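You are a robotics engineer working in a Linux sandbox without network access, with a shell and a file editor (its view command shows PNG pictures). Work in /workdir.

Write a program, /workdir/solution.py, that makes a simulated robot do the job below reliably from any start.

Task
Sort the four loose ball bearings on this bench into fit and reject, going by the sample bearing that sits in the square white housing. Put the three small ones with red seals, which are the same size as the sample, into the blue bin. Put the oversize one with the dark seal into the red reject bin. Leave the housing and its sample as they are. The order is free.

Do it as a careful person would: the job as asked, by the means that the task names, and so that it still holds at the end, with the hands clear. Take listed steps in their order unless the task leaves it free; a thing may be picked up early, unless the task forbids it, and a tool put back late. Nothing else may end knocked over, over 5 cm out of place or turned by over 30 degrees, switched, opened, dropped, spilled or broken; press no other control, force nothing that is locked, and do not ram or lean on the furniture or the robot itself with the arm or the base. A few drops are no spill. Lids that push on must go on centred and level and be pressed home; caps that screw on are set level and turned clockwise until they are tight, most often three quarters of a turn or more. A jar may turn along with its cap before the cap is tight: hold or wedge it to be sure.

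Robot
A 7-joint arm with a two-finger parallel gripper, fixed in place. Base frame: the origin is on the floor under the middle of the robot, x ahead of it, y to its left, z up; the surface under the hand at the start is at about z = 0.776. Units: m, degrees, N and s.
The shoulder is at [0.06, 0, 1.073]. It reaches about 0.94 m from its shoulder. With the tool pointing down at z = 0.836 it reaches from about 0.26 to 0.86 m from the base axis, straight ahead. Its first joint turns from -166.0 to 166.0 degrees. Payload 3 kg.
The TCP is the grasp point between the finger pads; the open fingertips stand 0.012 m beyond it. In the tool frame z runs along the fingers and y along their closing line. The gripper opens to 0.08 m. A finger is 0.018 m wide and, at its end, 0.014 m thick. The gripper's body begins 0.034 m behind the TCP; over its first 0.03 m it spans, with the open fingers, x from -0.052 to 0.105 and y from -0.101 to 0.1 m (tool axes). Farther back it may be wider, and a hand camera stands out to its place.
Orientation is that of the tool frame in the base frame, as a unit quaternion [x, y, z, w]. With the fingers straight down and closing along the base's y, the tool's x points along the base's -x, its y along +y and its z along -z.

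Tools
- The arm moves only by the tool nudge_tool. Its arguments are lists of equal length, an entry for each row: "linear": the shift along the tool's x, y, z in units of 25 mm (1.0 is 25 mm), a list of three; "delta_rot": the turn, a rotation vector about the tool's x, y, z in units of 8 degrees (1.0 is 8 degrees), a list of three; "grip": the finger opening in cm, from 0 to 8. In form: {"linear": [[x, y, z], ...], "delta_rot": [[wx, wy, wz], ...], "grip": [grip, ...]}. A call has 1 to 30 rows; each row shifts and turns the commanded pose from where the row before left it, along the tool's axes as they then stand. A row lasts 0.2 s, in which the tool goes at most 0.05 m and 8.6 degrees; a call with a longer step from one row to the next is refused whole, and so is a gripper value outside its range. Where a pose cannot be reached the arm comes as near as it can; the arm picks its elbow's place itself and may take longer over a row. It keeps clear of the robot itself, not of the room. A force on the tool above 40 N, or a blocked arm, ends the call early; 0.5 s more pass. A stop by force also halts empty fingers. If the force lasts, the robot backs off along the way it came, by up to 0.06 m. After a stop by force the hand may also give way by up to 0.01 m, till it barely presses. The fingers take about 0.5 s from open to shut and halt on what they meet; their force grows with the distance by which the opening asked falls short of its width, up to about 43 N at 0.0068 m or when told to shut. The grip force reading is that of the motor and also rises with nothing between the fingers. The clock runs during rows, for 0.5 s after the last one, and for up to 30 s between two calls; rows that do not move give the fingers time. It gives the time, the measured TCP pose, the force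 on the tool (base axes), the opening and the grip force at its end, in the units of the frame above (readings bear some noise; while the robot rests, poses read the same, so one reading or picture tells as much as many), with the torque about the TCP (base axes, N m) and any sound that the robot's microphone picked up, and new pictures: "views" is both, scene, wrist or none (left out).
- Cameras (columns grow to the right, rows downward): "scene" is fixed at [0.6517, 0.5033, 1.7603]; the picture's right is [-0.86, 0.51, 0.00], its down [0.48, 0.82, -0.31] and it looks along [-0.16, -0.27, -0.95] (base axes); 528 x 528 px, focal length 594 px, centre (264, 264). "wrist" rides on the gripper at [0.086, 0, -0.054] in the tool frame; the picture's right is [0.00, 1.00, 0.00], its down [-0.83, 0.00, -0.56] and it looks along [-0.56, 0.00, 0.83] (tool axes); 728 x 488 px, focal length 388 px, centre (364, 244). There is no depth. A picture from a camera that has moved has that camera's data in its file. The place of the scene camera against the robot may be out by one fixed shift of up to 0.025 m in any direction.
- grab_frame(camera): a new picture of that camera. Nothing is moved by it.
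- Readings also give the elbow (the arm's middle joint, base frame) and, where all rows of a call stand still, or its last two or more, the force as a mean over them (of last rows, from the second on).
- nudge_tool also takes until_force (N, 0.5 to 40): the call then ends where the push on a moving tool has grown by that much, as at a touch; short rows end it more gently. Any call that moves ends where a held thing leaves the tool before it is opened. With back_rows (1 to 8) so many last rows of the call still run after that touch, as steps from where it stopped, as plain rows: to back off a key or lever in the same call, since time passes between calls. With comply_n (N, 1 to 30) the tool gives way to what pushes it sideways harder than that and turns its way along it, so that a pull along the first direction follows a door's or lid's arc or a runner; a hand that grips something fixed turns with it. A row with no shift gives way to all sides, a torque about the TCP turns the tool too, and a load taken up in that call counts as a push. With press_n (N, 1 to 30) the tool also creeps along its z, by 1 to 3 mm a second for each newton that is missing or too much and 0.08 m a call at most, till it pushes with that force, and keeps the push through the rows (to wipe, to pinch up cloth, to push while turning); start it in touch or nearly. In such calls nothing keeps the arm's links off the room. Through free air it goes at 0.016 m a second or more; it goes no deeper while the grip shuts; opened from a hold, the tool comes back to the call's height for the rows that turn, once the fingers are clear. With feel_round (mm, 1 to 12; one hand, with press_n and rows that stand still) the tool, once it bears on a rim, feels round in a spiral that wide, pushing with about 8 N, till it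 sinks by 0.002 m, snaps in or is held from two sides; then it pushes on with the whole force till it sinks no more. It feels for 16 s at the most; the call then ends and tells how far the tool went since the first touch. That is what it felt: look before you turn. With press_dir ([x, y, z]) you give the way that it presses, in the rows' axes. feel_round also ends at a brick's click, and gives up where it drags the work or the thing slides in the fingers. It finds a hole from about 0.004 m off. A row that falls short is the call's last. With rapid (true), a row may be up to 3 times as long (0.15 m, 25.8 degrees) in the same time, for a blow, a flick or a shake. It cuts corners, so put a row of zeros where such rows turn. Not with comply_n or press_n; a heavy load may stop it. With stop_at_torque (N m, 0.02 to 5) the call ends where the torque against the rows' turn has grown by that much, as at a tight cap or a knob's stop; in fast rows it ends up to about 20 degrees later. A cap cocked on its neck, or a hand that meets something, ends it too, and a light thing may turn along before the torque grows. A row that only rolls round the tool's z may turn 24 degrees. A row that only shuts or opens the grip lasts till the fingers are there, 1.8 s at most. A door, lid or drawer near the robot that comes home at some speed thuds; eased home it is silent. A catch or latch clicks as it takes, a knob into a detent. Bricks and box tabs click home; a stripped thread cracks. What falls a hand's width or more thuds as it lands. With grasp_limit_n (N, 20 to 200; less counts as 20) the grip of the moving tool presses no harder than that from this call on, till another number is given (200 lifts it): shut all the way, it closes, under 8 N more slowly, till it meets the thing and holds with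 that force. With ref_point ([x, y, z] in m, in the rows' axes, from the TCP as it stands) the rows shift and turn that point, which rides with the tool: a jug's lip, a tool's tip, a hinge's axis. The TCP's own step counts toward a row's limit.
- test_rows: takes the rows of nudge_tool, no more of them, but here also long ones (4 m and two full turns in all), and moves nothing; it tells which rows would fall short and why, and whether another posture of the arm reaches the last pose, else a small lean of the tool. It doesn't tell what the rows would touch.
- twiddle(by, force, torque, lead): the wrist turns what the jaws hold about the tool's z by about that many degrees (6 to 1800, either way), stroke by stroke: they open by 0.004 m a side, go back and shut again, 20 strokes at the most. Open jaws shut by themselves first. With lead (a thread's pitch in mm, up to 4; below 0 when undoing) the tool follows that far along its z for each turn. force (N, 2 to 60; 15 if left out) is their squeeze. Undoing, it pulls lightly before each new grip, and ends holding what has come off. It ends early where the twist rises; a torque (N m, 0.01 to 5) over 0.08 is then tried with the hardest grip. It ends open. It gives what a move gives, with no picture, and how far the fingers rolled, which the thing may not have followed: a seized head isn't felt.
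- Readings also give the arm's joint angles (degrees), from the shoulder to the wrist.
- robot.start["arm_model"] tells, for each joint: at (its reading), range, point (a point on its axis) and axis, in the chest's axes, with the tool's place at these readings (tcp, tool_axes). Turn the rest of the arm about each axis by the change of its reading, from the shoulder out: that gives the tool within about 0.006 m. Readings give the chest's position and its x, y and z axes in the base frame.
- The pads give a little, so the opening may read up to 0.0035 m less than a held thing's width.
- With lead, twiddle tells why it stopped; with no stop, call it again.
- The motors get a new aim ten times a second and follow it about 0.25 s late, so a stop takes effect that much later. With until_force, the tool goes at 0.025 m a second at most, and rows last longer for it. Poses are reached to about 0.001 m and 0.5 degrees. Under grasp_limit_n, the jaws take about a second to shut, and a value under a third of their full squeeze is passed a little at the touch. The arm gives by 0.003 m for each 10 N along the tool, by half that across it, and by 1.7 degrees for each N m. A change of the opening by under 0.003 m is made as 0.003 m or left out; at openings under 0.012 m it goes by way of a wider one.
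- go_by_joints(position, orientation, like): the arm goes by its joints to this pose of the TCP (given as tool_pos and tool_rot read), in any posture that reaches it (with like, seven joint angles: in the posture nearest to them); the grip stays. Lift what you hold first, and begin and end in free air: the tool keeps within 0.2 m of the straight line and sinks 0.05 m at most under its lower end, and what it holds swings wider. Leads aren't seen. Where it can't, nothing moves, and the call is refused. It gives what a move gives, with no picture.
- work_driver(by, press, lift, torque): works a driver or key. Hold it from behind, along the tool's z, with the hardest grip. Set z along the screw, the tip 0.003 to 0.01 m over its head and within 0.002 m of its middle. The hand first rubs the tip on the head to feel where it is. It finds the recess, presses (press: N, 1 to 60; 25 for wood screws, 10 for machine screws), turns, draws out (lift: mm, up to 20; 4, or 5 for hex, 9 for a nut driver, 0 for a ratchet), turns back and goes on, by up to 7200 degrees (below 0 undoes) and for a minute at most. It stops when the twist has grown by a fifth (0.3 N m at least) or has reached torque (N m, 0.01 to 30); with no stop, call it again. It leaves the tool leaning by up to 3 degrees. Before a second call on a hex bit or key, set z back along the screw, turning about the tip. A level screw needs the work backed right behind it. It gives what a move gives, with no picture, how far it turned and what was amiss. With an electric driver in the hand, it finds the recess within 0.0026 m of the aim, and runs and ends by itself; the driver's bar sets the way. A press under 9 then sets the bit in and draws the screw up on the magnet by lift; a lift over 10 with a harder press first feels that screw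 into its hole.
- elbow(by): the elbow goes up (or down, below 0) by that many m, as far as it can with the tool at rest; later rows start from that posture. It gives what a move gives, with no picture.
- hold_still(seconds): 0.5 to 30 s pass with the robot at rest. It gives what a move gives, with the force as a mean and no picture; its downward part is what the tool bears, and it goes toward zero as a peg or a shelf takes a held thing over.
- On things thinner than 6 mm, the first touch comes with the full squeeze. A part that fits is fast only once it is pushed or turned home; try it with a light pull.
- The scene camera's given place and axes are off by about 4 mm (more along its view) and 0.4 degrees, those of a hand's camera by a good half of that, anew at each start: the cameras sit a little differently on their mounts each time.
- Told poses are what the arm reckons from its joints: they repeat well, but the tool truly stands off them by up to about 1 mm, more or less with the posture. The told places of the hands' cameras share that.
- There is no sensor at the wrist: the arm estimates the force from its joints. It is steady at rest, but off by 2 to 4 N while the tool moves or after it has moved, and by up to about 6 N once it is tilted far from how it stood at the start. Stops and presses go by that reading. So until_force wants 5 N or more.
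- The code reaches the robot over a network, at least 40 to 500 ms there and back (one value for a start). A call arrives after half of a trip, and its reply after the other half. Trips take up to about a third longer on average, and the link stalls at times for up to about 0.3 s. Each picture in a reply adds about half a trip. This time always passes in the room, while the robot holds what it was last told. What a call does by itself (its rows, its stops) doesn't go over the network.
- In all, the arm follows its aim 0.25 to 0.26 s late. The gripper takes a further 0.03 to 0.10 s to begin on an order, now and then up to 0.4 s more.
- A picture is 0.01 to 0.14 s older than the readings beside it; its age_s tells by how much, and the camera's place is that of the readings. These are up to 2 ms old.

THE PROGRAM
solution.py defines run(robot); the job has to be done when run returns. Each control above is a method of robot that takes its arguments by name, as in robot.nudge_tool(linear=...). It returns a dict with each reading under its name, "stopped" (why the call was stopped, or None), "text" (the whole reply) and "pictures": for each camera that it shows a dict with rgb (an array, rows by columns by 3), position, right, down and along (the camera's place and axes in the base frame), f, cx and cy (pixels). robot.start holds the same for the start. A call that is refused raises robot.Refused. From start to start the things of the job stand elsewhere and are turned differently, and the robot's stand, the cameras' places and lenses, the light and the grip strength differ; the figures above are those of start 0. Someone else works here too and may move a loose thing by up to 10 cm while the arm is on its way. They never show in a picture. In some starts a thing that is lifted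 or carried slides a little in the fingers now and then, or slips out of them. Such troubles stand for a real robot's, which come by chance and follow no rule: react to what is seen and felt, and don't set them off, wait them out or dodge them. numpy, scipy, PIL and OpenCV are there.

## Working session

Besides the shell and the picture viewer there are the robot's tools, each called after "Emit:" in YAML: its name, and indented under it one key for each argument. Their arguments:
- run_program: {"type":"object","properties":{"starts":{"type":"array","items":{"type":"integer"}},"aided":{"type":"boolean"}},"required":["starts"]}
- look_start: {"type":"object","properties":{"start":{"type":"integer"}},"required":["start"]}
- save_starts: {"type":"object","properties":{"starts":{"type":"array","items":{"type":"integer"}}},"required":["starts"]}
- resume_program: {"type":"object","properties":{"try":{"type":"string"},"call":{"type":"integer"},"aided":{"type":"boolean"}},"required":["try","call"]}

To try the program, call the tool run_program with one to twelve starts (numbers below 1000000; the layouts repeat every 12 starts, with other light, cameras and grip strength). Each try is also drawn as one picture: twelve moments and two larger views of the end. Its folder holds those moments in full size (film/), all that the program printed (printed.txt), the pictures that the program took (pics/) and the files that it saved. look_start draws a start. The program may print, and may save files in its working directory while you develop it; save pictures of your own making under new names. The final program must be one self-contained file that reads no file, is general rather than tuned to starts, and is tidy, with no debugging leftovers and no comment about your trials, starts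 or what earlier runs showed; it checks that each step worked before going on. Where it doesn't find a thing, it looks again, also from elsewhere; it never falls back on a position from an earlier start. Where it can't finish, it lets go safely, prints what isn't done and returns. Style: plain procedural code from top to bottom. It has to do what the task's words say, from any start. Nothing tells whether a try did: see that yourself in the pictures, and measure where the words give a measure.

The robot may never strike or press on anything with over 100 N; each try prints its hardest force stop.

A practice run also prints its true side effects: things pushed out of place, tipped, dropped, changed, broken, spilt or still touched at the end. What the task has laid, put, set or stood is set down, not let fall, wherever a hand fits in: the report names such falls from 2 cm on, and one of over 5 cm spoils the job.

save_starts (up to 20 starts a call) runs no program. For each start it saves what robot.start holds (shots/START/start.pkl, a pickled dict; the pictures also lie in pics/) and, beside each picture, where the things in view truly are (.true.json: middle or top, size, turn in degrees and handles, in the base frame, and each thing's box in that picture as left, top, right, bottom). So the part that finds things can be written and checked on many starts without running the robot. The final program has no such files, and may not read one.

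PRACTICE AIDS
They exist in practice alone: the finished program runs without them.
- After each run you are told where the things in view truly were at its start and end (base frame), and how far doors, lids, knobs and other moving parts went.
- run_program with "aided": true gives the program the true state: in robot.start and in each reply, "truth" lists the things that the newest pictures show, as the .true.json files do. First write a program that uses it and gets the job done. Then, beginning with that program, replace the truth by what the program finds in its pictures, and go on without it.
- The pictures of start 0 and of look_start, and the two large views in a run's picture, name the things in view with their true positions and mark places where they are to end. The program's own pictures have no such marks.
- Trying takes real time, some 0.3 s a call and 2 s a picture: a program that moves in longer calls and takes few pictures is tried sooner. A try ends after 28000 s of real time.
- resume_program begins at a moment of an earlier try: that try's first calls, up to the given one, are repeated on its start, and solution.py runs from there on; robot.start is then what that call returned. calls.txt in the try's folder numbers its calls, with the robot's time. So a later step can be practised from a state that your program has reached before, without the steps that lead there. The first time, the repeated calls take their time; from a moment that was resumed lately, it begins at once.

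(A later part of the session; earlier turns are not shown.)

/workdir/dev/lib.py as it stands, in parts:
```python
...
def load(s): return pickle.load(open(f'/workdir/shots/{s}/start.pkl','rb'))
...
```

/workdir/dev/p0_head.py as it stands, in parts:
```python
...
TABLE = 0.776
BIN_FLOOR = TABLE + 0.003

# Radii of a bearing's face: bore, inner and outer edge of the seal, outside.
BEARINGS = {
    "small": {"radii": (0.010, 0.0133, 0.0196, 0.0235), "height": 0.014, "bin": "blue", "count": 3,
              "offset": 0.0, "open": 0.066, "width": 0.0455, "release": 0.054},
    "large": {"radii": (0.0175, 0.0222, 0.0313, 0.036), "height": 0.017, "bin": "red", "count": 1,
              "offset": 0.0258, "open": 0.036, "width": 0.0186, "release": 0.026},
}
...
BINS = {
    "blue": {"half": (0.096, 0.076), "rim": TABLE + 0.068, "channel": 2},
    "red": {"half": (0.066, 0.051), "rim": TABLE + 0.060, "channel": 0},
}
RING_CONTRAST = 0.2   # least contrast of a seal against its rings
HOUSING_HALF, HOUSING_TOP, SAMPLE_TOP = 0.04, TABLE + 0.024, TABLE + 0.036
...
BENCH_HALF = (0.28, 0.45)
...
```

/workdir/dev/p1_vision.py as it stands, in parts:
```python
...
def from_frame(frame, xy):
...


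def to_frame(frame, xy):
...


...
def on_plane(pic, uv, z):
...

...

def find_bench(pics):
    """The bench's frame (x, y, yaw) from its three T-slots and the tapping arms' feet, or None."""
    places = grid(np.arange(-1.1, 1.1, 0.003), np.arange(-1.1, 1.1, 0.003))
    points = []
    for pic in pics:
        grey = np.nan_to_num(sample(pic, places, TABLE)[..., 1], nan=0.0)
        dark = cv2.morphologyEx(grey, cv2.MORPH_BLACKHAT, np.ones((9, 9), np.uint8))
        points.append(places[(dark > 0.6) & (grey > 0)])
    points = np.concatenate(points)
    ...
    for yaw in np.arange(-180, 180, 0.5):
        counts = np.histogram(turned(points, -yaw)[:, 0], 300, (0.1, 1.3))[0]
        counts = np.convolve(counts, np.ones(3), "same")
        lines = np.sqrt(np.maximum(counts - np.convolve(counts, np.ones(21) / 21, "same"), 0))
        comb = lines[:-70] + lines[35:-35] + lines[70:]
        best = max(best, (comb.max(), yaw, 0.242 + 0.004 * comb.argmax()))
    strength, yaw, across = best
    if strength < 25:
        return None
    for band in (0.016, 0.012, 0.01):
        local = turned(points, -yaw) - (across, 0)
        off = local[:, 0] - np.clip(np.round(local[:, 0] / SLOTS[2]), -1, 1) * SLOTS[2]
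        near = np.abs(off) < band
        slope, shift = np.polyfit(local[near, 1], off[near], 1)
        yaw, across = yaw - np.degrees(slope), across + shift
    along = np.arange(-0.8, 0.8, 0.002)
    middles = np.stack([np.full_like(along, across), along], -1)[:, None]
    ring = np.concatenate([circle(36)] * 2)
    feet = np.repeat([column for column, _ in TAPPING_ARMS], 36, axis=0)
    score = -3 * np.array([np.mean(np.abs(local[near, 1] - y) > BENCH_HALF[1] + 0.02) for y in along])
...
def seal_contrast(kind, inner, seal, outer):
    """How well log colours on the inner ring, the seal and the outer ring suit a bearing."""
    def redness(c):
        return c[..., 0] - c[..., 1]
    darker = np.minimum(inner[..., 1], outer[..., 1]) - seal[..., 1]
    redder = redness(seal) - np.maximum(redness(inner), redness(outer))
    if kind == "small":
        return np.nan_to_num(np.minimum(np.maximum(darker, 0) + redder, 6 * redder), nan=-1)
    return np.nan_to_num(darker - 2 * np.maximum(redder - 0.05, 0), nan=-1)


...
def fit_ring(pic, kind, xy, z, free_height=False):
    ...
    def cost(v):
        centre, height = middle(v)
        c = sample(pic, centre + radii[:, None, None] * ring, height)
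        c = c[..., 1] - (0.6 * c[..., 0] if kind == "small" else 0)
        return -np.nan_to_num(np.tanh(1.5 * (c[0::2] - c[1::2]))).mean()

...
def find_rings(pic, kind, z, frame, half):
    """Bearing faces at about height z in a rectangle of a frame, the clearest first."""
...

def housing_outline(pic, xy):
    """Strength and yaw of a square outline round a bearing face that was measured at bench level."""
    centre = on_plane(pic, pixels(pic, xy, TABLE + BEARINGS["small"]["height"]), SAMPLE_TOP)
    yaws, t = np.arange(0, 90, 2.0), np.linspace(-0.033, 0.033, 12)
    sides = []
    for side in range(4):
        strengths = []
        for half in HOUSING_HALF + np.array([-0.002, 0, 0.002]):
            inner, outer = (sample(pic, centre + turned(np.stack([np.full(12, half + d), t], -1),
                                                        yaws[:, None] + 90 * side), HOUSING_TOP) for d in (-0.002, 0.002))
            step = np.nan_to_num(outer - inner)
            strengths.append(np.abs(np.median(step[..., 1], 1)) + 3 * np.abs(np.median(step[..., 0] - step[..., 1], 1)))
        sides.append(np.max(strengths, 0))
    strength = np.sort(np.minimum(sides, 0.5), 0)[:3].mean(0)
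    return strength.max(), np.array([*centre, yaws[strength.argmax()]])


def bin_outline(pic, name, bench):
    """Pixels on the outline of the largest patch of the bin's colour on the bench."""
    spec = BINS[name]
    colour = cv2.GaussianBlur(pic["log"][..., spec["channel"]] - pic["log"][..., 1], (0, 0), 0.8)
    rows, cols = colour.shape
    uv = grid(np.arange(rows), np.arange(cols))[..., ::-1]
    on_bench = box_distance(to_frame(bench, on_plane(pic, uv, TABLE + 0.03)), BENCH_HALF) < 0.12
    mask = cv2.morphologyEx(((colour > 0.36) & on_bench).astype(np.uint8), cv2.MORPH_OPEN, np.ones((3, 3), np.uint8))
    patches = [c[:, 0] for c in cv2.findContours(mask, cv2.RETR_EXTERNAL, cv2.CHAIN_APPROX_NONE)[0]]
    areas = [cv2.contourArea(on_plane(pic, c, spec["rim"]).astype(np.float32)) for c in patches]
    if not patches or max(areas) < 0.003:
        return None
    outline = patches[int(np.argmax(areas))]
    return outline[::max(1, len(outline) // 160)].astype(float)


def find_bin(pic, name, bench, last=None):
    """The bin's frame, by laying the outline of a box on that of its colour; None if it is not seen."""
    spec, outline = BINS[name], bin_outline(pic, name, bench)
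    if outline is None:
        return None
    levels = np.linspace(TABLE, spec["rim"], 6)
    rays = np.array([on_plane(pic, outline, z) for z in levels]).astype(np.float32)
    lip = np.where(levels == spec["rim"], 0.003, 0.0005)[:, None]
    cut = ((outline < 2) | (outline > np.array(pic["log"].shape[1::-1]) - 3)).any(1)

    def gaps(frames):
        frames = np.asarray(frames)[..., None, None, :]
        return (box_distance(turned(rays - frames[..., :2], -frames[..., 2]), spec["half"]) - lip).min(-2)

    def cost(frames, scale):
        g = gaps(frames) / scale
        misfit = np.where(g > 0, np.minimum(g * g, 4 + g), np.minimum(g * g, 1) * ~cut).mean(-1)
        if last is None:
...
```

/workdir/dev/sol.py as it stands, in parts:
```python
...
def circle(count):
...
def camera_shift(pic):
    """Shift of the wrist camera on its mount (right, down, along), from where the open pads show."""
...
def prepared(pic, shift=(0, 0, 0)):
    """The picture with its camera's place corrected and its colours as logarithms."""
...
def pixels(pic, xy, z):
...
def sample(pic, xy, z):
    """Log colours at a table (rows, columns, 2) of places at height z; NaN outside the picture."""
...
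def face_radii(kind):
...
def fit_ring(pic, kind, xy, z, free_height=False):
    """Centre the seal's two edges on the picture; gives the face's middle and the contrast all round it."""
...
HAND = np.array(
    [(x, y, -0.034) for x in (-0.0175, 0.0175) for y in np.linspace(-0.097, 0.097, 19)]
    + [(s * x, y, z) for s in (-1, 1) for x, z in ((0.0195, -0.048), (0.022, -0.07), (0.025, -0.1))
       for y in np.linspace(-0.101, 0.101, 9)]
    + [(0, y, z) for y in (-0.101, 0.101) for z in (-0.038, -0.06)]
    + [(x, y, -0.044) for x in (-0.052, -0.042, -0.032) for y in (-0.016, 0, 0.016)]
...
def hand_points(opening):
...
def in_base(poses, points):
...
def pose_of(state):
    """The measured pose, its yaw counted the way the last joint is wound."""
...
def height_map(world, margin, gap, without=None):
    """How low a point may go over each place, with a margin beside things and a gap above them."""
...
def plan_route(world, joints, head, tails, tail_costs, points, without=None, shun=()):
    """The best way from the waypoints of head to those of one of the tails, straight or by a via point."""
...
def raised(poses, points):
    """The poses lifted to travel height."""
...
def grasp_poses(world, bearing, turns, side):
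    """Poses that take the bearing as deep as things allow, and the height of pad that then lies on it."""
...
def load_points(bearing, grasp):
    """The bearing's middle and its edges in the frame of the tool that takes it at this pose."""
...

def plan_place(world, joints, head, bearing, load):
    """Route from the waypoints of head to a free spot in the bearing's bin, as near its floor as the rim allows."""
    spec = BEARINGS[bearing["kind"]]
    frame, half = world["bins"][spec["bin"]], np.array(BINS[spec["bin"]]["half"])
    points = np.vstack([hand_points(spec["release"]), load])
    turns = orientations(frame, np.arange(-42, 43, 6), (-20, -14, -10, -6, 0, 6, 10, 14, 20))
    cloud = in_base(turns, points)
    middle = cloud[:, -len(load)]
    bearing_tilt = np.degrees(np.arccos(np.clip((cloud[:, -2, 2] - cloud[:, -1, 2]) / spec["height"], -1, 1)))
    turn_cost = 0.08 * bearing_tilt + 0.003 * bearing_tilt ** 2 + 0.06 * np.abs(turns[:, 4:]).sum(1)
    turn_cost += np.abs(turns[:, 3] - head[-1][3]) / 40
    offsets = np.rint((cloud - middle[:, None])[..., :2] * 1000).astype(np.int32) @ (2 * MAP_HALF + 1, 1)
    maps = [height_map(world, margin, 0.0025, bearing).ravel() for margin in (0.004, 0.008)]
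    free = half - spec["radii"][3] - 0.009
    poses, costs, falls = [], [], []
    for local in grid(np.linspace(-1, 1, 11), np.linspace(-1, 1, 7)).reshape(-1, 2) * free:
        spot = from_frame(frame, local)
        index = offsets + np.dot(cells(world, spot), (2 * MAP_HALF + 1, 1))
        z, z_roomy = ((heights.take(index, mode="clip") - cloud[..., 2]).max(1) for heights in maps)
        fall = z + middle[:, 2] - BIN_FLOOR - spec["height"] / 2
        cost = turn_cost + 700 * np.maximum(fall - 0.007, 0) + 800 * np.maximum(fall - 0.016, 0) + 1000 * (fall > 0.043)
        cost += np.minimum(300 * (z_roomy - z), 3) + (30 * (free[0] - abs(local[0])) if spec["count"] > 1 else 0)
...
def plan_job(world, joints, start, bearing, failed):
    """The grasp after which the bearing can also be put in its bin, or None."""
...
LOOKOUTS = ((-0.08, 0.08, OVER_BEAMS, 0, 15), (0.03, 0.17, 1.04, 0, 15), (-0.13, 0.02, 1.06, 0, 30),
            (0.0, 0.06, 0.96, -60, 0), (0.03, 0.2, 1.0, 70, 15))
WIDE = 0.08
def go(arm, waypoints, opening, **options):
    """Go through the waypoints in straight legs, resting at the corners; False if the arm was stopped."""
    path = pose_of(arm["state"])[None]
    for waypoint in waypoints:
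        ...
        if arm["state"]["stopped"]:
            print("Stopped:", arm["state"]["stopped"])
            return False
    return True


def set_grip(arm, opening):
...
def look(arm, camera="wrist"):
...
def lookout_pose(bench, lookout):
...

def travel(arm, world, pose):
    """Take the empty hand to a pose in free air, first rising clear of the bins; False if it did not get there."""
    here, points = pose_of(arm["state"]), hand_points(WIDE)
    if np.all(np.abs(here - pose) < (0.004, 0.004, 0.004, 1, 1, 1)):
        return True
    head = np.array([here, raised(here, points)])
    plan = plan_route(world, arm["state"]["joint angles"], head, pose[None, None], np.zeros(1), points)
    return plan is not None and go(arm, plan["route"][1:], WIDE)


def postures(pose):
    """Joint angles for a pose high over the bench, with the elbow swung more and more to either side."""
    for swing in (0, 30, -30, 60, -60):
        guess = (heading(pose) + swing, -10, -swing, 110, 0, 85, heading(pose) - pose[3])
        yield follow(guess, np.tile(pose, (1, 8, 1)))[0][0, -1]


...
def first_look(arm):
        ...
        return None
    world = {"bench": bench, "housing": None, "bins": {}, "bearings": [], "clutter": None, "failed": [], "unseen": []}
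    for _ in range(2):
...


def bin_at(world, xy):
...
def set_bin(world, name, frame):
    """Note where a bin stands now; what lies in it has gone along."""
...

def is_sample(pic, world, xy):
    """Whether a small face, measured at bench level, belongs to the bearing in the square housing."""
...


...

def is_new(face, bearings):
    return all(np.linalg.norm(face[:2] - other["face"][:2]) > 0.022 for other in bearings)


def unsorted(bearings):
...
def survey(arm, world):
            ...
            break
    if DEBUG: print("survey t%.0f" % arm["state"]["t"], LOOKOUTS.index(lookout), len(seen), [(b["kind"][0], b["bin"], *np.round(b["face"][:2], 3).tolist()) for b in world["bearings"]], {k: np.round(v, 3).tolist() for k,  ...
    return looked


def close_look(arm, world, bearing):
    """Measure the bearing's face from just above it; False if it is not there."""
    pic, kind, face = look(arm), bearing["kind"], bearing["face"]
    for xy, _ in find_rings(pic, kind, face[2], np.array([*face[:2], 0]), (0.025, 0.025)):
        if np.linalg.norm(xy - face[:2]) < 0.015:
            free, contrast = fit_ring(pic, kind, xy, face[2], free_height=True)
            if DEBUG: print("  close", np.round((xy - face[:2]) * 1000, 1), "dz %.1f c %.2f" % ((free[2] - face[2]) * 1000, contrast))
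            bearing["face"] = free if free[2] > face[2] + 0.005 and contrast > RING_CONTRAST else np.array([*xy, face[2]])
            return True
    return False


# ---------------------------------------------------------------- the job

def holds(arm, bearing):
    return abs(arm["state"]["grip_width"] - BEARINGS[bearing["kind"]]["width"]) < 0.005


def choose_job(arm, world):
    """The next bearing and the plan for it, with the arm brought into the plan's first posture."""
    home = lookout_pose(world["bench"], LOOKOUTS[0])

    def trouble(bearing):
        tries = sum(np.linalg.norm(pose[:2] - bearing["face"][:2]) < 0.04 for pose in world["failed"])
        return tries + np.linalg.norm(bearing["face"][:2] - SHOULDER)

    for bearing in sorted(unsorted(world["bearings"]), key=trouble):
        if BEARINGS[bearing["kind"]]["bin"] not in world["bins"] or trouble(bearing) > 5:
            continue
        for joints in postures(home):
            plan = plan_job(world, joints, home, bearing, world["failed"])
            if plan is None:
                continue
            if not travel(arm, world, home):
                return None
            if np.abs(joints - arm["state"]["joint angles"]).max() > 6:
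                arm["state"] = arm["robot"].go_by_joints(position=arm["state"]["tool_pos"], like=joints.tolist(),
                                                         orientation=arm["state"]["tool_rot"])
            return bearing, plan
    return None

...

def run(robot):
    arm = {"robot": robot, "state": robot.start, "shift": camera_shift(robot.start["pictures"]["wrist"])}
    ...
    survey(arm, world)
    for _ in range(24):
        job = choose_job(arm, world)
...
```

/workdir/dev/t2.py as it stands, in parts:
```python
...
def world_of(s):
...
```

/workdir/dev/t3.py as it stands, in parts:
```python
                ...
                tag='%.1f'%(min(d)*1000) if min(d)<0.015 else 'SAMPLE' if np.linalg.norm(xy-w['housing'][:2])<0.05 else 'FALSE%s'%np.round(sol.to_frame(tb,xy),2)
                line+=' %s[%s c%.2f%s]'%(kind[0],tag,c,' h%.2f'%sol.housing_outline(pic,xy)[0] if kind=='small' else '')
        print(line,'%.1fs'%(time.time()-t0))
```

View /workdir/runs/009_start1/film.png

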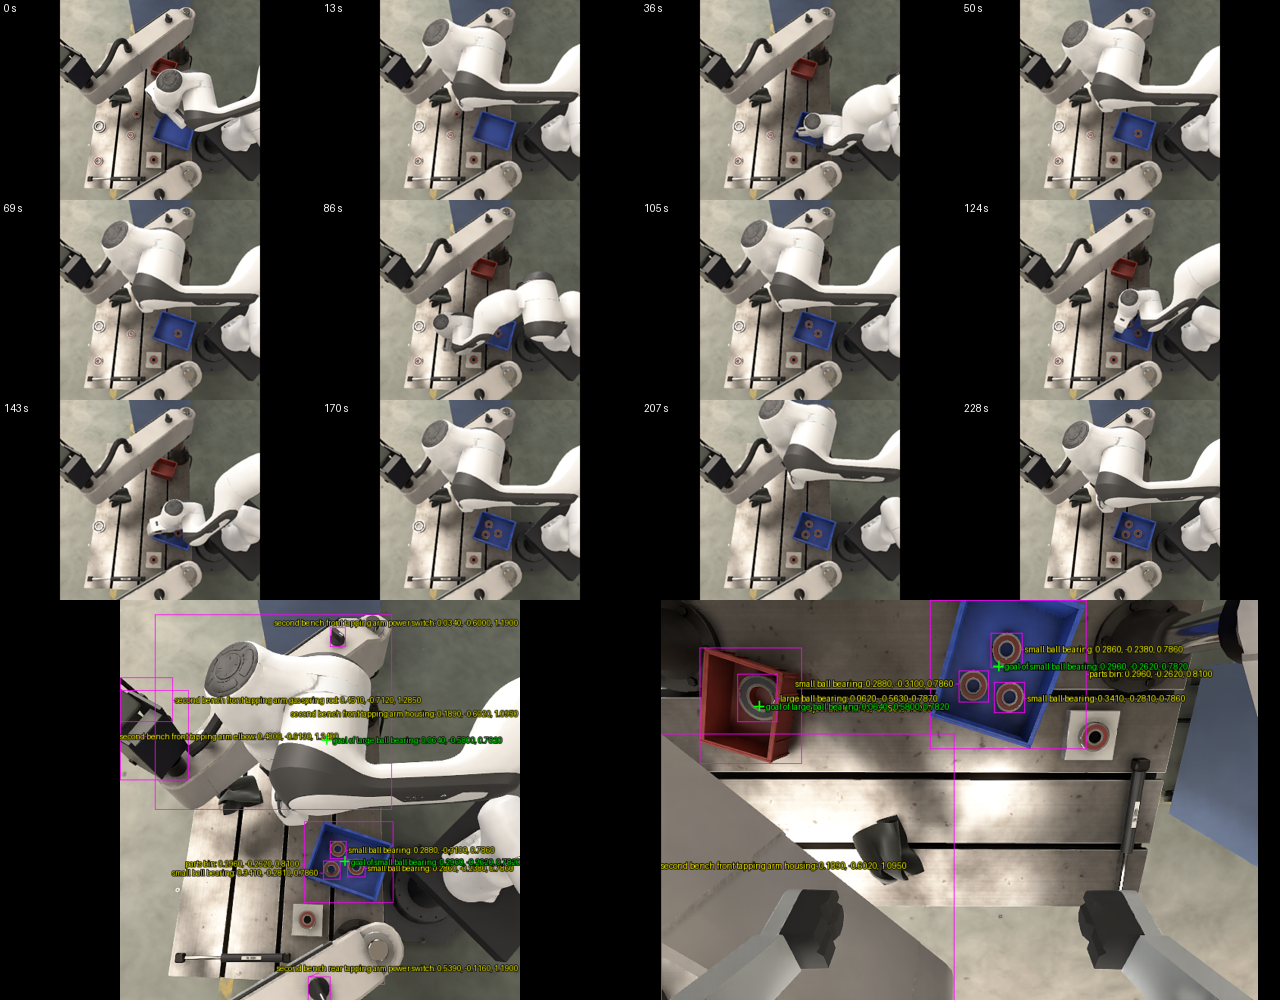

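```bash
cd /workdir; python3 - <<'E'
from PIL import Image
import numpy as np
F=['009_start2/pics/%03d'%i for i in (69,79,85,105,111,54)]+['009_start1/pics/%03d'%i for i in (46,67,85)]
I=[np.array(Image.open(f'runs/{f}_wrist.png').convert('RGB').resize((510,342))) for f in F]
Image.fromarray(np.vstack([np.hstack(I[i:i+3]) for i in (0,3,6)])).save('/tmp/m.png')
E
```

```text
(no output)
```

View /tmp/m.png

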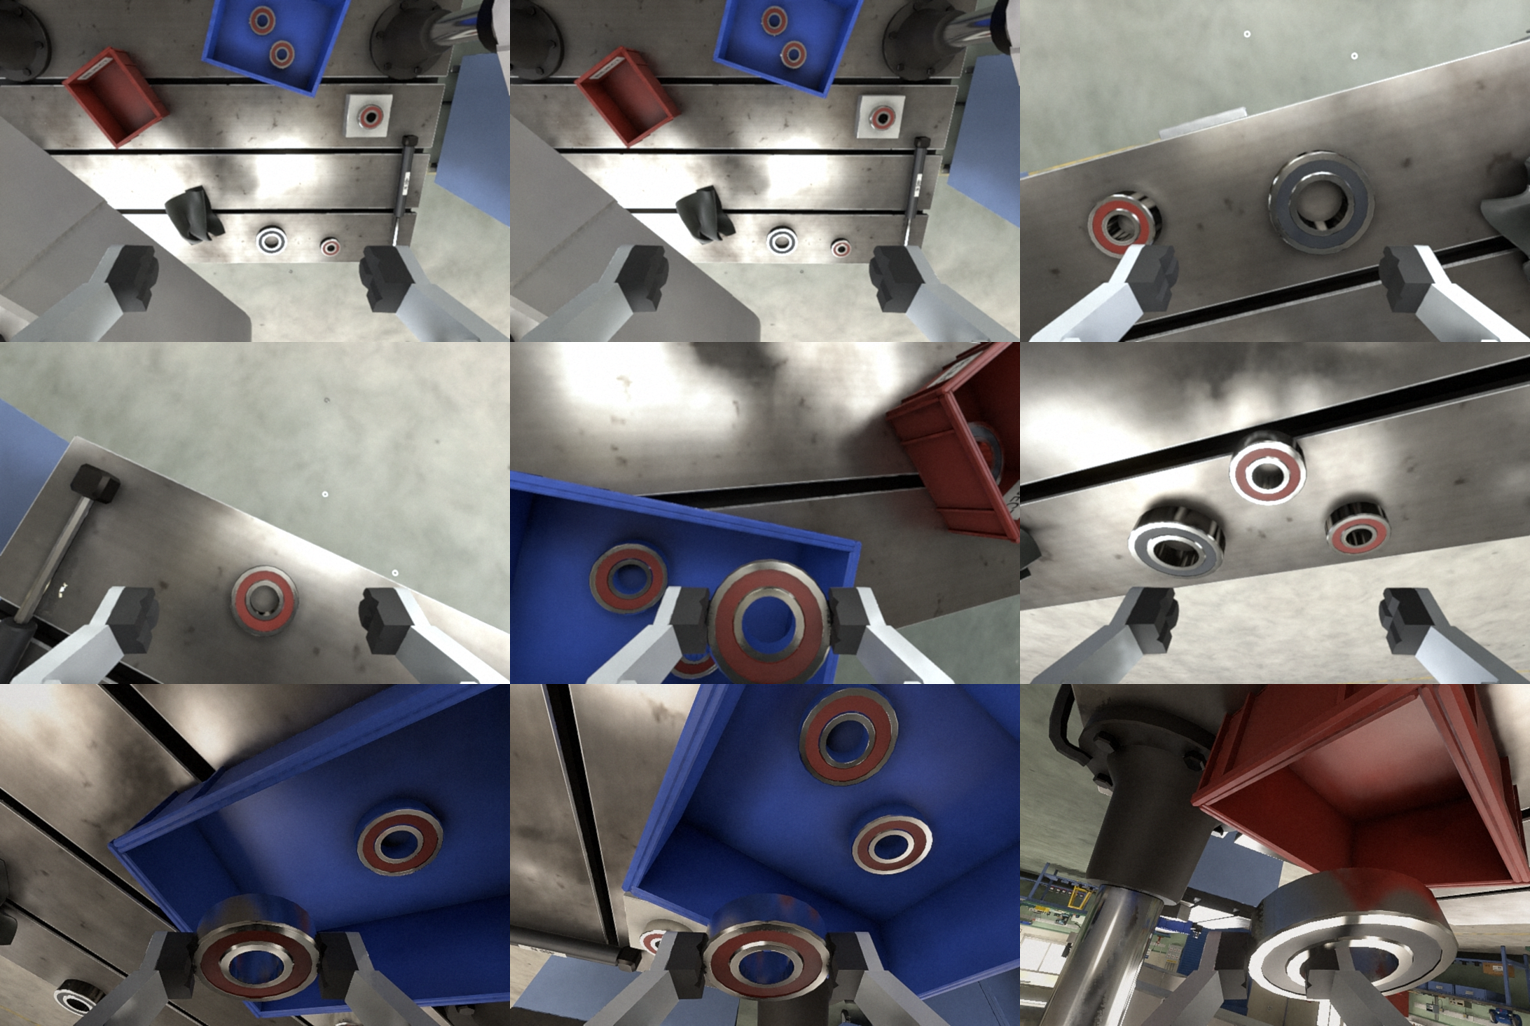

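```bash
cd /workdir/dev; cat ../runs/009_start2/pics/085_wrist.json | head -c 700; echo; cat >> lib.py <<'E'
def run_pic(run,name):
    j=json.load(open(f'/workdir/runs/{run}/pics/{name}.json'));j={k:(np.array(v) if isinstance(v,list) else v) for k,v in j.items()}
    j['rgb']=np.array(Image.open(f'/workdir/runs/{run}/pics/{name}.png').convert('RGB'));return j
E
cat > t5.py <<'E'
from lib import *
import sol,glob,os
from t2 import world_of
np.set_printoptions(suppress=True,linewidth=200,precision=2)
def show(tag,pic,xy,z):
    c,k=sol.fit_ring(pic,'large',xy,z)
    uv=sol.pixels(pic,c[:2],z)
    if not(30<uv[0]<700 and 30<uv[1]<360): return
    i,s,o=sol.sample(pic,c[:2]+sol.face_radii('large')[:,None,None]*sol.circle(48),z)
    b=lambda c:c[...,2]-c[...,0]
    print(tag,'off %.1f d %.2f k %.2f'%(np.linalg.norm(c[:2]-xy)*1000,np.linalg.norm(pic['eye']-c),k),'dark',np.nanpercentile(i[:,1]-s[:,1],[20,35,50]),np.nanpercentile(o[:,1]-s[:,1],[20,35,50]),'blue',np.nanpercentile(b(s)-b(i),[20,35,50]),np.nanpercentile(b(s)-b(o),[20,35,50]))
for s in (0,2,8):
    b,sh,out=pickle.load(open(f'/workdir/runs/008_start{s}/looks.pkl','rb'));w=world_of(s)
    L=[b for b in w['bearings'] if b['kind']=='large'][0]['face']
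    for k,o in enumerate(out):
        if o is not None: show(f'{s} {k}',sol.prepared(o,sh),L[:2],L[2])
for run,s,names,pos in (('009_start2',2,['075','085','054'],None),('009_start2',2,['100','119'],(0.561,0.216,0.796)),('009_start1',1,['078'],None),('009_start1',1,['093','098'],(0.062,-0.563,0.796))):
    sh=sol.camera_shift(run_pic(run,'000_wrist'));w=world_of(s)
    L=np.array(pos) if pos else [b for b in w['bearings'] if b['kind']=='large'][0]['face']
    for n in names: show(run+' '+n,sol.prepared(run_pic(run,n+'_wrist'),sh),L[:2],L[2])
E
python3 t5.py
```

```text
{"position": [0.6213, 0.7132, 0.9671], "right": [0.5015, -0.8652, 0.002], "down": [-0.8536, -0.4945, 0.1636], "along": [-0.1404, -0.0838, -0.9865], "f": 388.1, "cx": 364.0, "cy": 244.0, "age_s": 0.025}
0 0 off 2.0 d 0.63 k 0.96 dark [0.93 1.06 1.11] [0.77 0.96 1.1 ] blue [-0.08 -0.07 -0.05] [-0.06 -0.05 -0.03]
0 1 off 1.8 d 0.38 k 0.97 dark [1.01 1.03 1.06] [0.91 0.97 1.  ] blue [-0.11 -0.09 -0.04] [-0.09 -0.03  0.04]
0 4 off 1.5 d 0.33 k 0.52 dark [0.47 0.54 0.65] [0.43 0.54 0.84] blue [0.06 0.08 0.1 ] [0.04 0.07 0.09]
2 0 off 4.9 d 0.64 k 0.84 dark [0.82 0.84 0.86] [0.82 0.84 0.86] blue [0.03 0.03 0.04] [0.03 0.03 0.04]
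2 3 off 4.8 d 0.34 k 0.38 dark [0.46 0.56 0.62] [0.39 0.57 0.69] blue [0.08 0.09 0.09] [0.06 0.08 0.09]
2 4 off 1.4 d 0.35 k 0.69 dark [0.67 0.69 0.7 ] [0.69 0.7  0.75] blue [0.02 0.02 0.02] [0.02 0.02 0.02]
8 0 off 6.9 d 0.65 k 1.08 dark [1.04 1.08 1.12] [1.03 1.08 1.12] blue [0.01 0.01 0.02] [0.01 0.02 0.03]
8 4 off 2.2 d 0.36 k 1.01 dark [0.95 1.01 1.03] [0.97 1.03 1.05] blue [0.01 0.01 0.02] [0.01 0.01 0.02]
009_start2 075 off 0.0 d 0.19 k 0.03 dark [-0.    0.07  0.13] [0.09 0.18 0.23] blue [0.13 0.15 0.16] [0.14 0.16 0.17]
009_start2 085 off 0.5 d 0.19 k 0.01 dark [-0.03  0.04  0.13] [0.13 0.17 0.22] blue [0.12 0.14 0.15] [0.14 0.16 0.17]
009_start2 054 off 2.4 d 0.23 k 0.12 dark [0.15 0.21 0.39] [0.07 0.15 0.36] blue [0.04 0.07 0.08] [0.03 0.07 0.09]
009_start2 100 off 3.3 d 0.59 k 0.21 dark [0.27 0.3  0.32] [0.2  0.22 0.28] blue [0.07 0.09 0.1 ] [0.13 0.15 0.17]
009_start2 119 off 3.5 d 0.59 k 0.20 dark [0.25 0.28 0.31] [0.16 0.2  0.26] blue [0.08 0.09 0.1 ] [0.13 0.14 0.17]
009_start1 078 off 0.8 d 0.16 k 0.79 dark [0.8  0.83 0.89] [0.75 0.79 0.82] blue [-0.08 -0.07 -0.06] [-0.07 -0.06 -0.05]
009_start1 093 off 1.3 d 0.62 k 0.09 dark [0.36 0.43 0.45] [-0.05  0.09  0.18] blue [-0.33  0.1   0.12] [0.15 0.19 0.21]
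009_start1 098 off 0.5 d 0.44 k 0.04 dark [0.51 0.56 0.59] [-0.31  0.04  0.25] blue [-0.29  0.07  0.11] [0.09 0.13 0.18]
```

```bash
cd /workdir/dev; python3 - <<'E'
s=open('p0_head.py').read()
s=s.replace('''# Radii of a bearing's face: bore, inner and outer edge of the seal, outside.
''','''# radii: of the bore, the seal's inner and outer edge, and the outside.  steel: the mix of log colours that is
# higher on the rings than on the seal.  offset: from the middle to the grasp point (the large one is taken by
# its wall).  open, width, release: finger openings to go round it, holding it and letting it go.
''')
s=s.replace('''"count": 3,
              "offset"''','''"count": 3,
              "steel": (-0.6, 1, 0), "offset"''').replace('''"count": 1,
              "offset": 0.0258, "open": 0.036, "width": 0.0186, "release": 0.026''','''"count": 1,
              "steel": (2.5, 1, -2.5), "offset": 0.0258, "open": 0.036, "width": 0.0195, "release": 0.027''')
open('p0_head.py','w').write(s)
s=open('p1_vision.py').read()
s=s.replace('''    return np.nan_to_num(darker - 2 * np.maximum(redder - 0.05, 0), nan=-1)
''','''    steel = BEARINGS[kind]["steel"]
    duller = np.minimum(inner @ steel, outer @ steel) - seal @ steel
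    return np.nan_to_num(np.maximum(darker, duller) - 4 * np.maximum(redder - 0.05, 0), nan=-1)
''')
s=s.replace('''        c = sample(pic, centre + radii[:, None, None] * ring, height)
        c = c[..., 1] - (0.6 * c[..., 0] if kind == "small" else 0)
''','''        c = sample(pic, centre + radii[:, None, None] * ring, height) @ BEARINGS[kind]["steel"]
''')
s=s.replace('''    """Pixels on the outline of the largest patch of the bin's colour on the bench."""''','''    """Pixels round the largest patch of the bin's colour on the bench, and at which of them the view ends."""''')
s=s.replace('''        return None
    outline = patches[int(np.argmax(areas))]
    return outline[::max(1, len(outline) // 160)].astype(float)
''','''        return None, None
    outline = patches[int(np.argmax(areas))]
    outline = outline[::max(1, len(outline) // 200)]
    visible = cv2.erode((on_bench & ~np.isnan(colour)).astype(np.uint8), np.ones((5, 5), np.uint8), borderValue=0)
    return outline.astype(float), visible[outline[:, 1], outline[:, 0]] == 0
''')
s=s.replace('''    spec, outline = BINS[name], bin_outline(pic, name, bench)
    if outline is None:
''','''    spec, (outline, cut) = BINS[name], bin_outline(pic, name, bench)
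    if outline is None or cut.all():
''')
s=s.replace('''    cut = ((outline < 2) | (outline > np.array(pic["log"].shape[1::-1]) - 3)).any(1)
''','')
s=s.replace('''def find_bench(pics):''','''def blank(pic, points):
    """Blank out the part of the picture that the hull of these points hides."""
    hull = cv2.convexHull(np.rint(pixels(pic, points[:, :2], points[:, 2])).astype(np.int32))
    hidden = cv2.fillConvexPoly(np.zeros(pic["log"].shape[:2], np.uint8), hull, 1)
    pic["log"][cv2.dilate(hidden, np.ones((25, 25), np.uint8)) > 0] = np.nan


def find_bench(pics):''')
open('p1_vision.py','w').write(s)

s=open('p2_plan.py').read()
s=s.replace('def plan_place(world, joints, head, bearing, load):','def plan_place(world, joints, head, bearing, load, margin=0.004):')
s=s.replace('''    maps = [height_map(world, margin, 0.0025, bearing).ravel() for margin in (0.004, 0.008)]
    free = half - spec["radii"][3] - 0.009''','''    maps = [height_map(world, m, 0.0025, bearing).ravel() for m in (margin, margin + 0.004)]
    free = np.maximum(half - spec["radii"][3] - margin - 0.005, 0)''')
open('p2_plan.py','w').write(s)

s=open('p3_move.py').read()
a=s.index('def travel(');b=s.index('def postures(')
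s=s[:a]+'''def travel(arm, world, pose):
    """Take the empty hand to a pose in free air; False if it did not get there."""
    here = pose_of(arm["state"])
    if np.all(np.abs(here - pose) < (0.004, 0.004, 0.004, 1, 1, 1)):
        return True
    clear = raised(here, hand_points(arm["state"]["grip_width"]))
    if clear[2] > here[2] + 0.01:
        go(arm, [clear], arm["state"]["grip_width"], until_force=10)
    plan = plan_route(world, arm["state"]["joint angles"], pose_of(arm["state"])[None], pose[None, None], np.zeros(1),
                      hand_points(WIDE))
    if DEBUG and plan is None: dbg("  no travel plan", np.round(pose, 2))
    return plan is not None and go(arm, plan["route"][1:], WIDE)


'''+s[b:]
s=s.replace('''            print("Stopped:", arm["state"]["stopped"])
''','''            if DEBUG: dbg("  STOP t%.1f" % arm["state"]["t"], arm["state"]["stopped"][:75], arm["state"]["tool_pos"], arm["state"]["ft_force"])
''')
open('p3_move.py','w').write(s)

s=open('p4_job.py').read()
s=s.replace('if DEBUG: print(','if DEBUG: dbg(').replace(', "failed": [], "unseen": []}',', "failed": []}')
a=s.index('def is_sample(');b=s.index('def is_new(')
s=s[:a]+'''def note_housing(pic, world, faces):
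    """Of the small faces in a picture, the one with a square outline round it is the sample in its housing."""
    outlines = [housing_outline(pic, face) for face in faces if bin_at(world, face[:2]) is None]
    strength, frame = max(outlines, key=lambda outline: outline[0], default=(0, None))
    if strength > 0.3:
        world["housing"] = frame


def is_sample(pic, world, face):
    centre = on_plane(pic, pixels(pic, face[:2], face[2]), SAMPLE_TOP)
    return world["housing"] is not None and np.linalg.norm(centre - world["housing"][:2]) < 0.02


def bearings_in(pic, world):
    """The bearings that a picture shows on the bench and in the bins, without the sample."""
    found = []
    for kind, spec in BEARINGS.items():
        for xy, _ in find_rings(pic, kind, TABLE + spec["height"], world["bench"], np.add(BENCH_HALF, 0.05)):
            name = bin_at(world, xy)
            z = (BIN_FLOOR if name else TABLE) + spec["height"]
            face = np.array([*on_plane(pic, pixels(pic, xy, TABLE + spec["height"]), z), z])
            if is_new(face, found):
                found.append({"kind": kind, "face": face, "bin": name})
    note_housing(pic, world, [b["face"] for b in found if b["kind"] == "small"])
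    return [b for b in found if not is_sample(pic, world, b["face"])]


'''+s[b:]
a=s.index('def close_look(')
s=s[:a]+'''def close_look(arm, world, bearing):
    """Measure the bearing's face from just above it; False if it is not there."""
    pic, kind, face = look(arm), bearing["kind"], bearing["face"]
    for xy, _ in find_rings(pic, kind, face[2], np.array([*face[:2], 0]), (0.025, 0.025)):
        if np.linalg.norm(xy - face[:2]) < 0.015:
            free, contrast = fit_ring(pic, kind, xy, face[2], free_height=True)
            if DEBUG: dbg("  close", np.round((xy - face[:2]) * 1000, 1), "dz %.1f c %.2f" % ((free[2] - face[2]) * 1000, contrast))
            propped_up = free[2] > face[2] + 0.005 and contrast > RING_CONTRAST
            bearing["face"] = free if propped_up else np.array([*xy, face[2]])
            if propped_up and kind == "small":
                note_housing(pic, world, [free])
            return not is_sample(pic, world, bearing["face"])
    return False


# ---------------------------------------------------------------- the job

def holds(arm, bearing):
    return abs(arm["state"]["grip_width"] - BEARINGS[bearing["kind"]]["width"]) < 0.005


def failures(world, bearing):
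    """How many goes at the bearing have come to nothing where it now lies."""
    return sum(np.linalg.norm(pose[:2] - bearing["face"][:2]) < 0.04 for pose in world["failed"])


def choose_job(arm, world):
    """The next bearing and the plan for it, with the arm brought into the plan's first posture."""
    home = lookout_pose(world["bench"], LOOKOUTS[0])
    for bearing in sorted(unsorted(world["bearings"]), key=lambda b: (failures(world, b), np.hypot(*b["face"][:2]))):
        if BEARINGS[bearing["kind"]]["bin"] not in world["bins"] or failures(world, bearing) > 5:
            continue
        for joints in postures(home):
            plan = plan_job(world, joints, home, bearing, world["failed"])
            if plan is None:
                if DEBUG: dbg("  no plan", bearing, np.round(joints))
                continue
            if not travel(arm, world, home):
                return None
            if np.abs(joints - arm["state"]["joint angles"]).max() > 6:
                arm["state"] = arm["robot"].go_by_joints(position=arm["state"]["tool_pos"], like=joints.tolist(),
                                                         orientation=arm["state"]["tool_rot"])
            return bearing, plan
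    return None


def pick(arm, world, bearing, plan):
    """Go to the bearing and close on it; gives the poses above it and at it, or None with the hand free again."""
    spec, (above, grasp) = BEARINGS[bearing["kind"]], plan["route"][-2:].copy()
    if DEBUG: dbg("pick", bearing["kind"], np.round(grasp, 3), "cost %.0f" % plan["cost"], len(plan["route"]))
    arrived = go(arm, plan["route"][1:-1], WIDE)
    # A bearing that every survey shows here but that a wall hides from close by is taken as surveyed.
    if arrived and (close_look(arm, world, bearing) or failures(world, bearing) >= 2):
        grasp = grasp_poses(world, bearing, grasp[None], plan["side"])[0][0]
        above[:2] = grasp[:2]
        go(arm, [above], spec["open"])
        go(arm, [grasp], spec["open"], until_force=6)
        reached = pose_of(arm["state"])
        if DEBUG: dbg("  at", np.round((reached - grasp) * (1000, 1000, 1000, 1, 1, 1), 1), np.round(arm["state"]["joint angles"] - plan["joints"]))
        if reached[2] < grasp[2] + 0.004:
            set_grip(arm, 0)
            if DEBUG: dbg("  width", arm["state"]["grip_width"])
            if holds(arm, bearing):
                return above, reached
            set_grip(arm, spec["open"])
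        go(arm, [above], spec["open"])
    if DEBUG: dbg("  FAILED pick")
    world["failed"].append(grasp)
    return None


def lower_and_release(arm, bearing, above, down, spare):
    """Lower the bearing and let it go, unless something stops it more than spare above its place."""
    release = BEARINGS[bearing["kind"]]["release"]
    if go(arm, [above], 0):
        go(arm, [down], 0, until_force=6)
    if DEBUG: dbg("  lowered", np.round((pose_of(arm["state"]) - down) * (1000, 1000, 1000, 1, 1, 1), 1), arm["state"]["grip_width"])
    there = holds(arm, bearing) and pose_of(arm["state"])[2] - down[2] < spare
    if there:
        set_grip(arm, release)
    go(arm, [above], release if there else 0)
    return there


def bin_below(arm, world, bearing, load):
    """Where the bearing's bin stands as seen past the fingers and their load, or None."""
    spec, pic = BEARINGS[bearing["kind"]], look(arm)
    blank(pic, in_base(pose_of(arm["state"]), np.vstack([load, hand_points(spec["width"])[len(HAND):]])))
    return find_bin(pic, spec["bin"], world["bench"], world["bins"][spec["bin"]])


def put_back(arm, world, bearing, load, above, grasp):
    points = np.vstack([hand_points(BEARINGS[bearing["kind"]]["release"]), load])
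    plan = plan_route(world, arm["state"]["joint angles"], pose_of(arm["state"])[None], above[None, None], np.zeros(1),
                      points, bearing)
    if plan is not None:
        go(arm, plan["route"][1:], 0)
    lower_and_release(arm, bearing, above, grasp, np.inf)
    world["failed"].append(grasp)


def place(arm, world, bearing, above, grasp):
    """Carry the held bearing to its bin and set it down there; if that cannot be done, put it back."""
    spec, load = BEARINGS[bearing["kind"]], load_points(bearing, grasp)
    name = spec["bin"]
    if not go(arm, [above], 0):
        go(arm, [above], 0)
    for margin in (0.004, 0.005, 0.008, 0.011):
        if not holds(arm, bearing):
            return
        plan = plan_place(world, arm["state"]["joint angles"], pose_of(arm["state"])[None], bearing, load, margin)
        if plan is None:
            break
        if DEBUG: dbg("  place", np.round(plan["route"][-1], 3), "cost %.0f fall %.0f" % (plan["cost"], plan["fall"] * 1000), len(plan["route"]))
        if not go(arm, plan["route"][1:-1], 0):
            continue
        last, frame = world["bins"][name], bin_below(arm, world, bearing, load)
        if DEBUG: dbg("  bin", None if frame is None else np.round((frame - last) * (1000, 1000, 1), 1), np.round(DEBUG[-1], 2))
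        if frame is None and not failures(world, bearing):
            break
        if frame is not None:
            set_bin(world, name, frame)
        hover, down = plan["route"][-2:]
        shift = from_frame(world["bins"][name], to_frame(last, down[:2])) - down[:2]
        if np.linalg.norm(shift) > 0.008 or abs(world["bins"][name][2] - last[2]) > 4:
            continue
        hover[:2] += shift
        down[:2] += shift
        if lower_and_release(arm, bearing, hover, down, max(0.035 - plan["fall"], 0.004)):
            bearing.update(bin=name, face=np.array([*in_base(down, load)[0, :2], BIN_FLOOR + spec["height"]]))
            return
    if holds(arm, bearing):
        if DEBUG: dbg("  PUT BACK")
        put_back(arm, world, bearing, load, above, grasp)


'''+s[s.index('def run(robot)'):]
s=s.replace('range(24)','range(40)')
open('p4_job.py','w').write(s)
s=open('p1_vision.py').read()
s=s.replace('''def housing_outline(pic, xy):
    """Strength and yaw of a square outline round a bearing face that was measured at bench level."""
    centre = on_plane(pic, pixels(pic, xy, TABLE + BEARINGS["small"]["height"]), SAMPLE_TOP)''','''def housing_outline(pic, face):
    """Strength and frame of a square outline round a bearing's face."""
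    centre = on_plane(pic, pixels(pic, face[:2], face[2]), SAMPLE_TOP)''')
open('p1_vision.py','w').write(s)
E
cat > dbg.py <<'E'
DEBUG=[0]
np.set_printoptions(suppress=True,linewidth=200)
def dbg(*a):
    with open("log.txt","a") as f: print(*a,file=f)
E
cat > build.sh <<'E'
cd /workdir/dev; cat p0_head.py dbg.py p1_vision.py p2_plan.py p3_move.py ${1:-p4_job.py} > sol.py
E
sh build.sh; sed -i 's/sol.housing_outline(pic,xy)/sol.housing_outline(pic,np.array([*xy,0.79]))/' t3.py; python3 t5.py | cut -c1-48; python3 t3.py 01234 > /tmp/o.txt; grep -o 'l\[[^]]*\][^]]*\]\|l\[[^]]*\]' /tmp/o.txt | grep -c . ; grep -o '.\[FALSE[^c]*c[0-9.]*' /tmp/o.txt; grep ' 0 bench' /tmp/o.txt | cut -c1-150
```

```text
0 0 off 2.2 d 0.63 k 1.00 dark [0.93 1.06 1.1 ] 
0 1 off 1.8 d 0.38 k 1.03 dark [1.01 1.03 1.06] 
0 4 off 1.4 d 0.33 k 0.83 dark [0.47 0.54 0.65] 
2 0 off 4.9 d 0.64 k 0.93 dark [0.83 0.84 0.86] 
2 3 off 4.8 d 0.34 k 0.65 dark [0.46 0.56 0.62] 
2 4 off 1.5 d 0.35 k 0.73 dark [0.67 0.69 0.7 ] 
8 0 off 7.0 d 0.65 k 1.12 dark [1.04 1.08 1.12] 
8 4 off 2.2 d 0.36 k 1.04 dark [0.95 1.01 1.03] 
009_start2 075 off 0.2 d 0.19 k 0.39 dark [0.   
009_start2 085 off 0.5 d 0.19 k 0.36 dark [-0.03
009_start2 054 off 2.3 d 0.23 k 0.39 dark [0.15 
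009_start2 100 off 3.6 d 0.59 k 0.56 dark [0.27 
009_start2 119 off 3.6 d 0.59 k 0.53 dark [0.25 
009_start1 078 off 0.8 d 0.16 k 0.79 dark [0.8  
009_start1 093 off 0.9 d 0.62 k 0.58 dark [0.4  
009_start1 098 off 0.5 d 0.44 k 0.74 dark [0.51 
41
 0 0 bench [ 1.5  1.4 -0.1] [75.25  0.23  0.07] blue [ 0.6 -0.1 -0.3] [0.98 0.  ] red [-0.4 -0.8  0.3] [0.95 0.  ] 0.6s
 1 0 bench [ 0.1  0.9 -0.1] [70.57  0.16  0.06] blue [ 0.4  1.5 -0.3] [0.98 0.  ] red [0.1 1.4 0.1] [0.96 0.01] 0.8s
 2 0 bench [0.6 4.8 0.1] [69.02  0.2   0.06] blue [-1.1  2.7  0.4] [0.97 0.  ] red [-3.1  1.8  0.1] [0.99 0.  ] 1.1s
 3 0 bench [-0.5  1.2  0.1] [74.84  0.23  0.08] blue [-0.7 -1.   0.1] [0.98 0.  ] red [ 1.3 -1.   0. ] [1. 0.] 0.7s
 4 0 bench [ 0.8 -1.2  0.2] [76.48  0.21  0.06] blue [ 2.5 -2.1  0.5] [0.99 0.  ] red [ 3.1 -1.9 -0.6] [0.78 0.03] 0.8s
 5 0 bench [-0.   5.8  0.1] [75.63  0.21  0.07] blue [-1.9  1.5  0.5] [0.97 0.  ] red [-0.7  1.8  0.2] [0.97 0.  ] 1.7s
 6 0 bench [0.9 0.7 0. ] [77.06  0.2   0.05] blue [-0.2 -0.8  0.4] [0.98 0.  ] red [ 1.  -1.  -0.3] [0.97 0.  ] 0.7s
 7 0 bench [ 1.1  0.1 -0.1] [80.31  0.21  0.08] blue [-0.  -0.   0.2] [0.98 0.  ] red [ 2.5 -0.7  0.6] [0.83 0.  ] 0.7s
 8 0 bench [ 4.6  4.7 -0.1] [77.15  0.21  0.06] blue [ 0.   4.8 -0.3] [0.96 0.  ] red [-0.3  4.2  0.4] [0.63 0.  ] 0.8s
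 9 0 bench [ 1.4  1.7 -0. ] [74.69  0.21  0.06] blue [0.3 1.  0.1] [0.96 0.  ] red [ 0.1  0.6 -0.2] [0.99 0.  ] 2.3s
10 0 bench [-0.7  2.  -0. ] [72.98  0.19  0.06] blue [0.1 0.8 0.2] [0.99 0.  ] red [-1.5 -1.   0.6] [0.99 0.  ] 0.8s
11 0 bench [0.9 1.4 0.1] [72.38  0.18  0.06] blue [-0.1  0.3  0.1] [0.99 0.  ] red [-0.2 -0.  -0.2] [0.87 0.  ] 0.6s
```

```bash
cd /workdir/dev; cp sol.py ../solution.py; cat > rep.py <<'E'
import sys,glob,re
for d in sorted(glob.glob(f'/workdir/runs/{sys.argv[1]}_start*'),key=lambda d:int(d.split('start')[1])):
    L=open(d+'/log.txt').read().splitlines()
    print(d.split('/')[-1],'picks',sum(l.startswith('pick') for l in L),'slips',sum('left the tool' in l for l in L),'empty',sum(l.strip()=='width 0.0' for l in L),
      'grasp c',[int(m) for l in L if l.startswith('pick') for m in re.findall(r'cost (\d+)',l)],'falls',[int(m) for l in L for m in re.findall(r'fall (-?\d+)',l)],'looks',''.join(l.split()[2] for l in L if l.startswith('survey')))
    for i,l in enumerate(L):
        odd=('STOP' in l and 'left the tool' not in l) or 'no plan' in l or 'no travel' in l or 'PUT' in l or 'bin None' in l or ('FAILED' in l and L[i-1].strip()!='width 0.0')
        if l.startswith('  bin ['):
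            v=[float(x) for x in l.split('[')[1].split(']')[0].split()];v[2]=(v[2]+90)%180-90
            odd=max(abs(v[0]),abs(v[1]))>5 or abs(v[2])>2.5
        if l.startswith('  close'): odd=abs(float(l.split('dz')[1].split()[0]))>4
        if l.startswith('  at') or l.startswith('  lowered'):
            v=[float(x) for x in l.split('[')[1].split(']')[0].split()];odd=max(map(abs,v[:3]))>2.5
            if l.startswith('  at'): odd|=max(abs(float(x)) for x in l.split('[')[2].split(']')[0].split())>8
        if odd: print('    ',i,l[:170])
E
```

```text
(no output)
```

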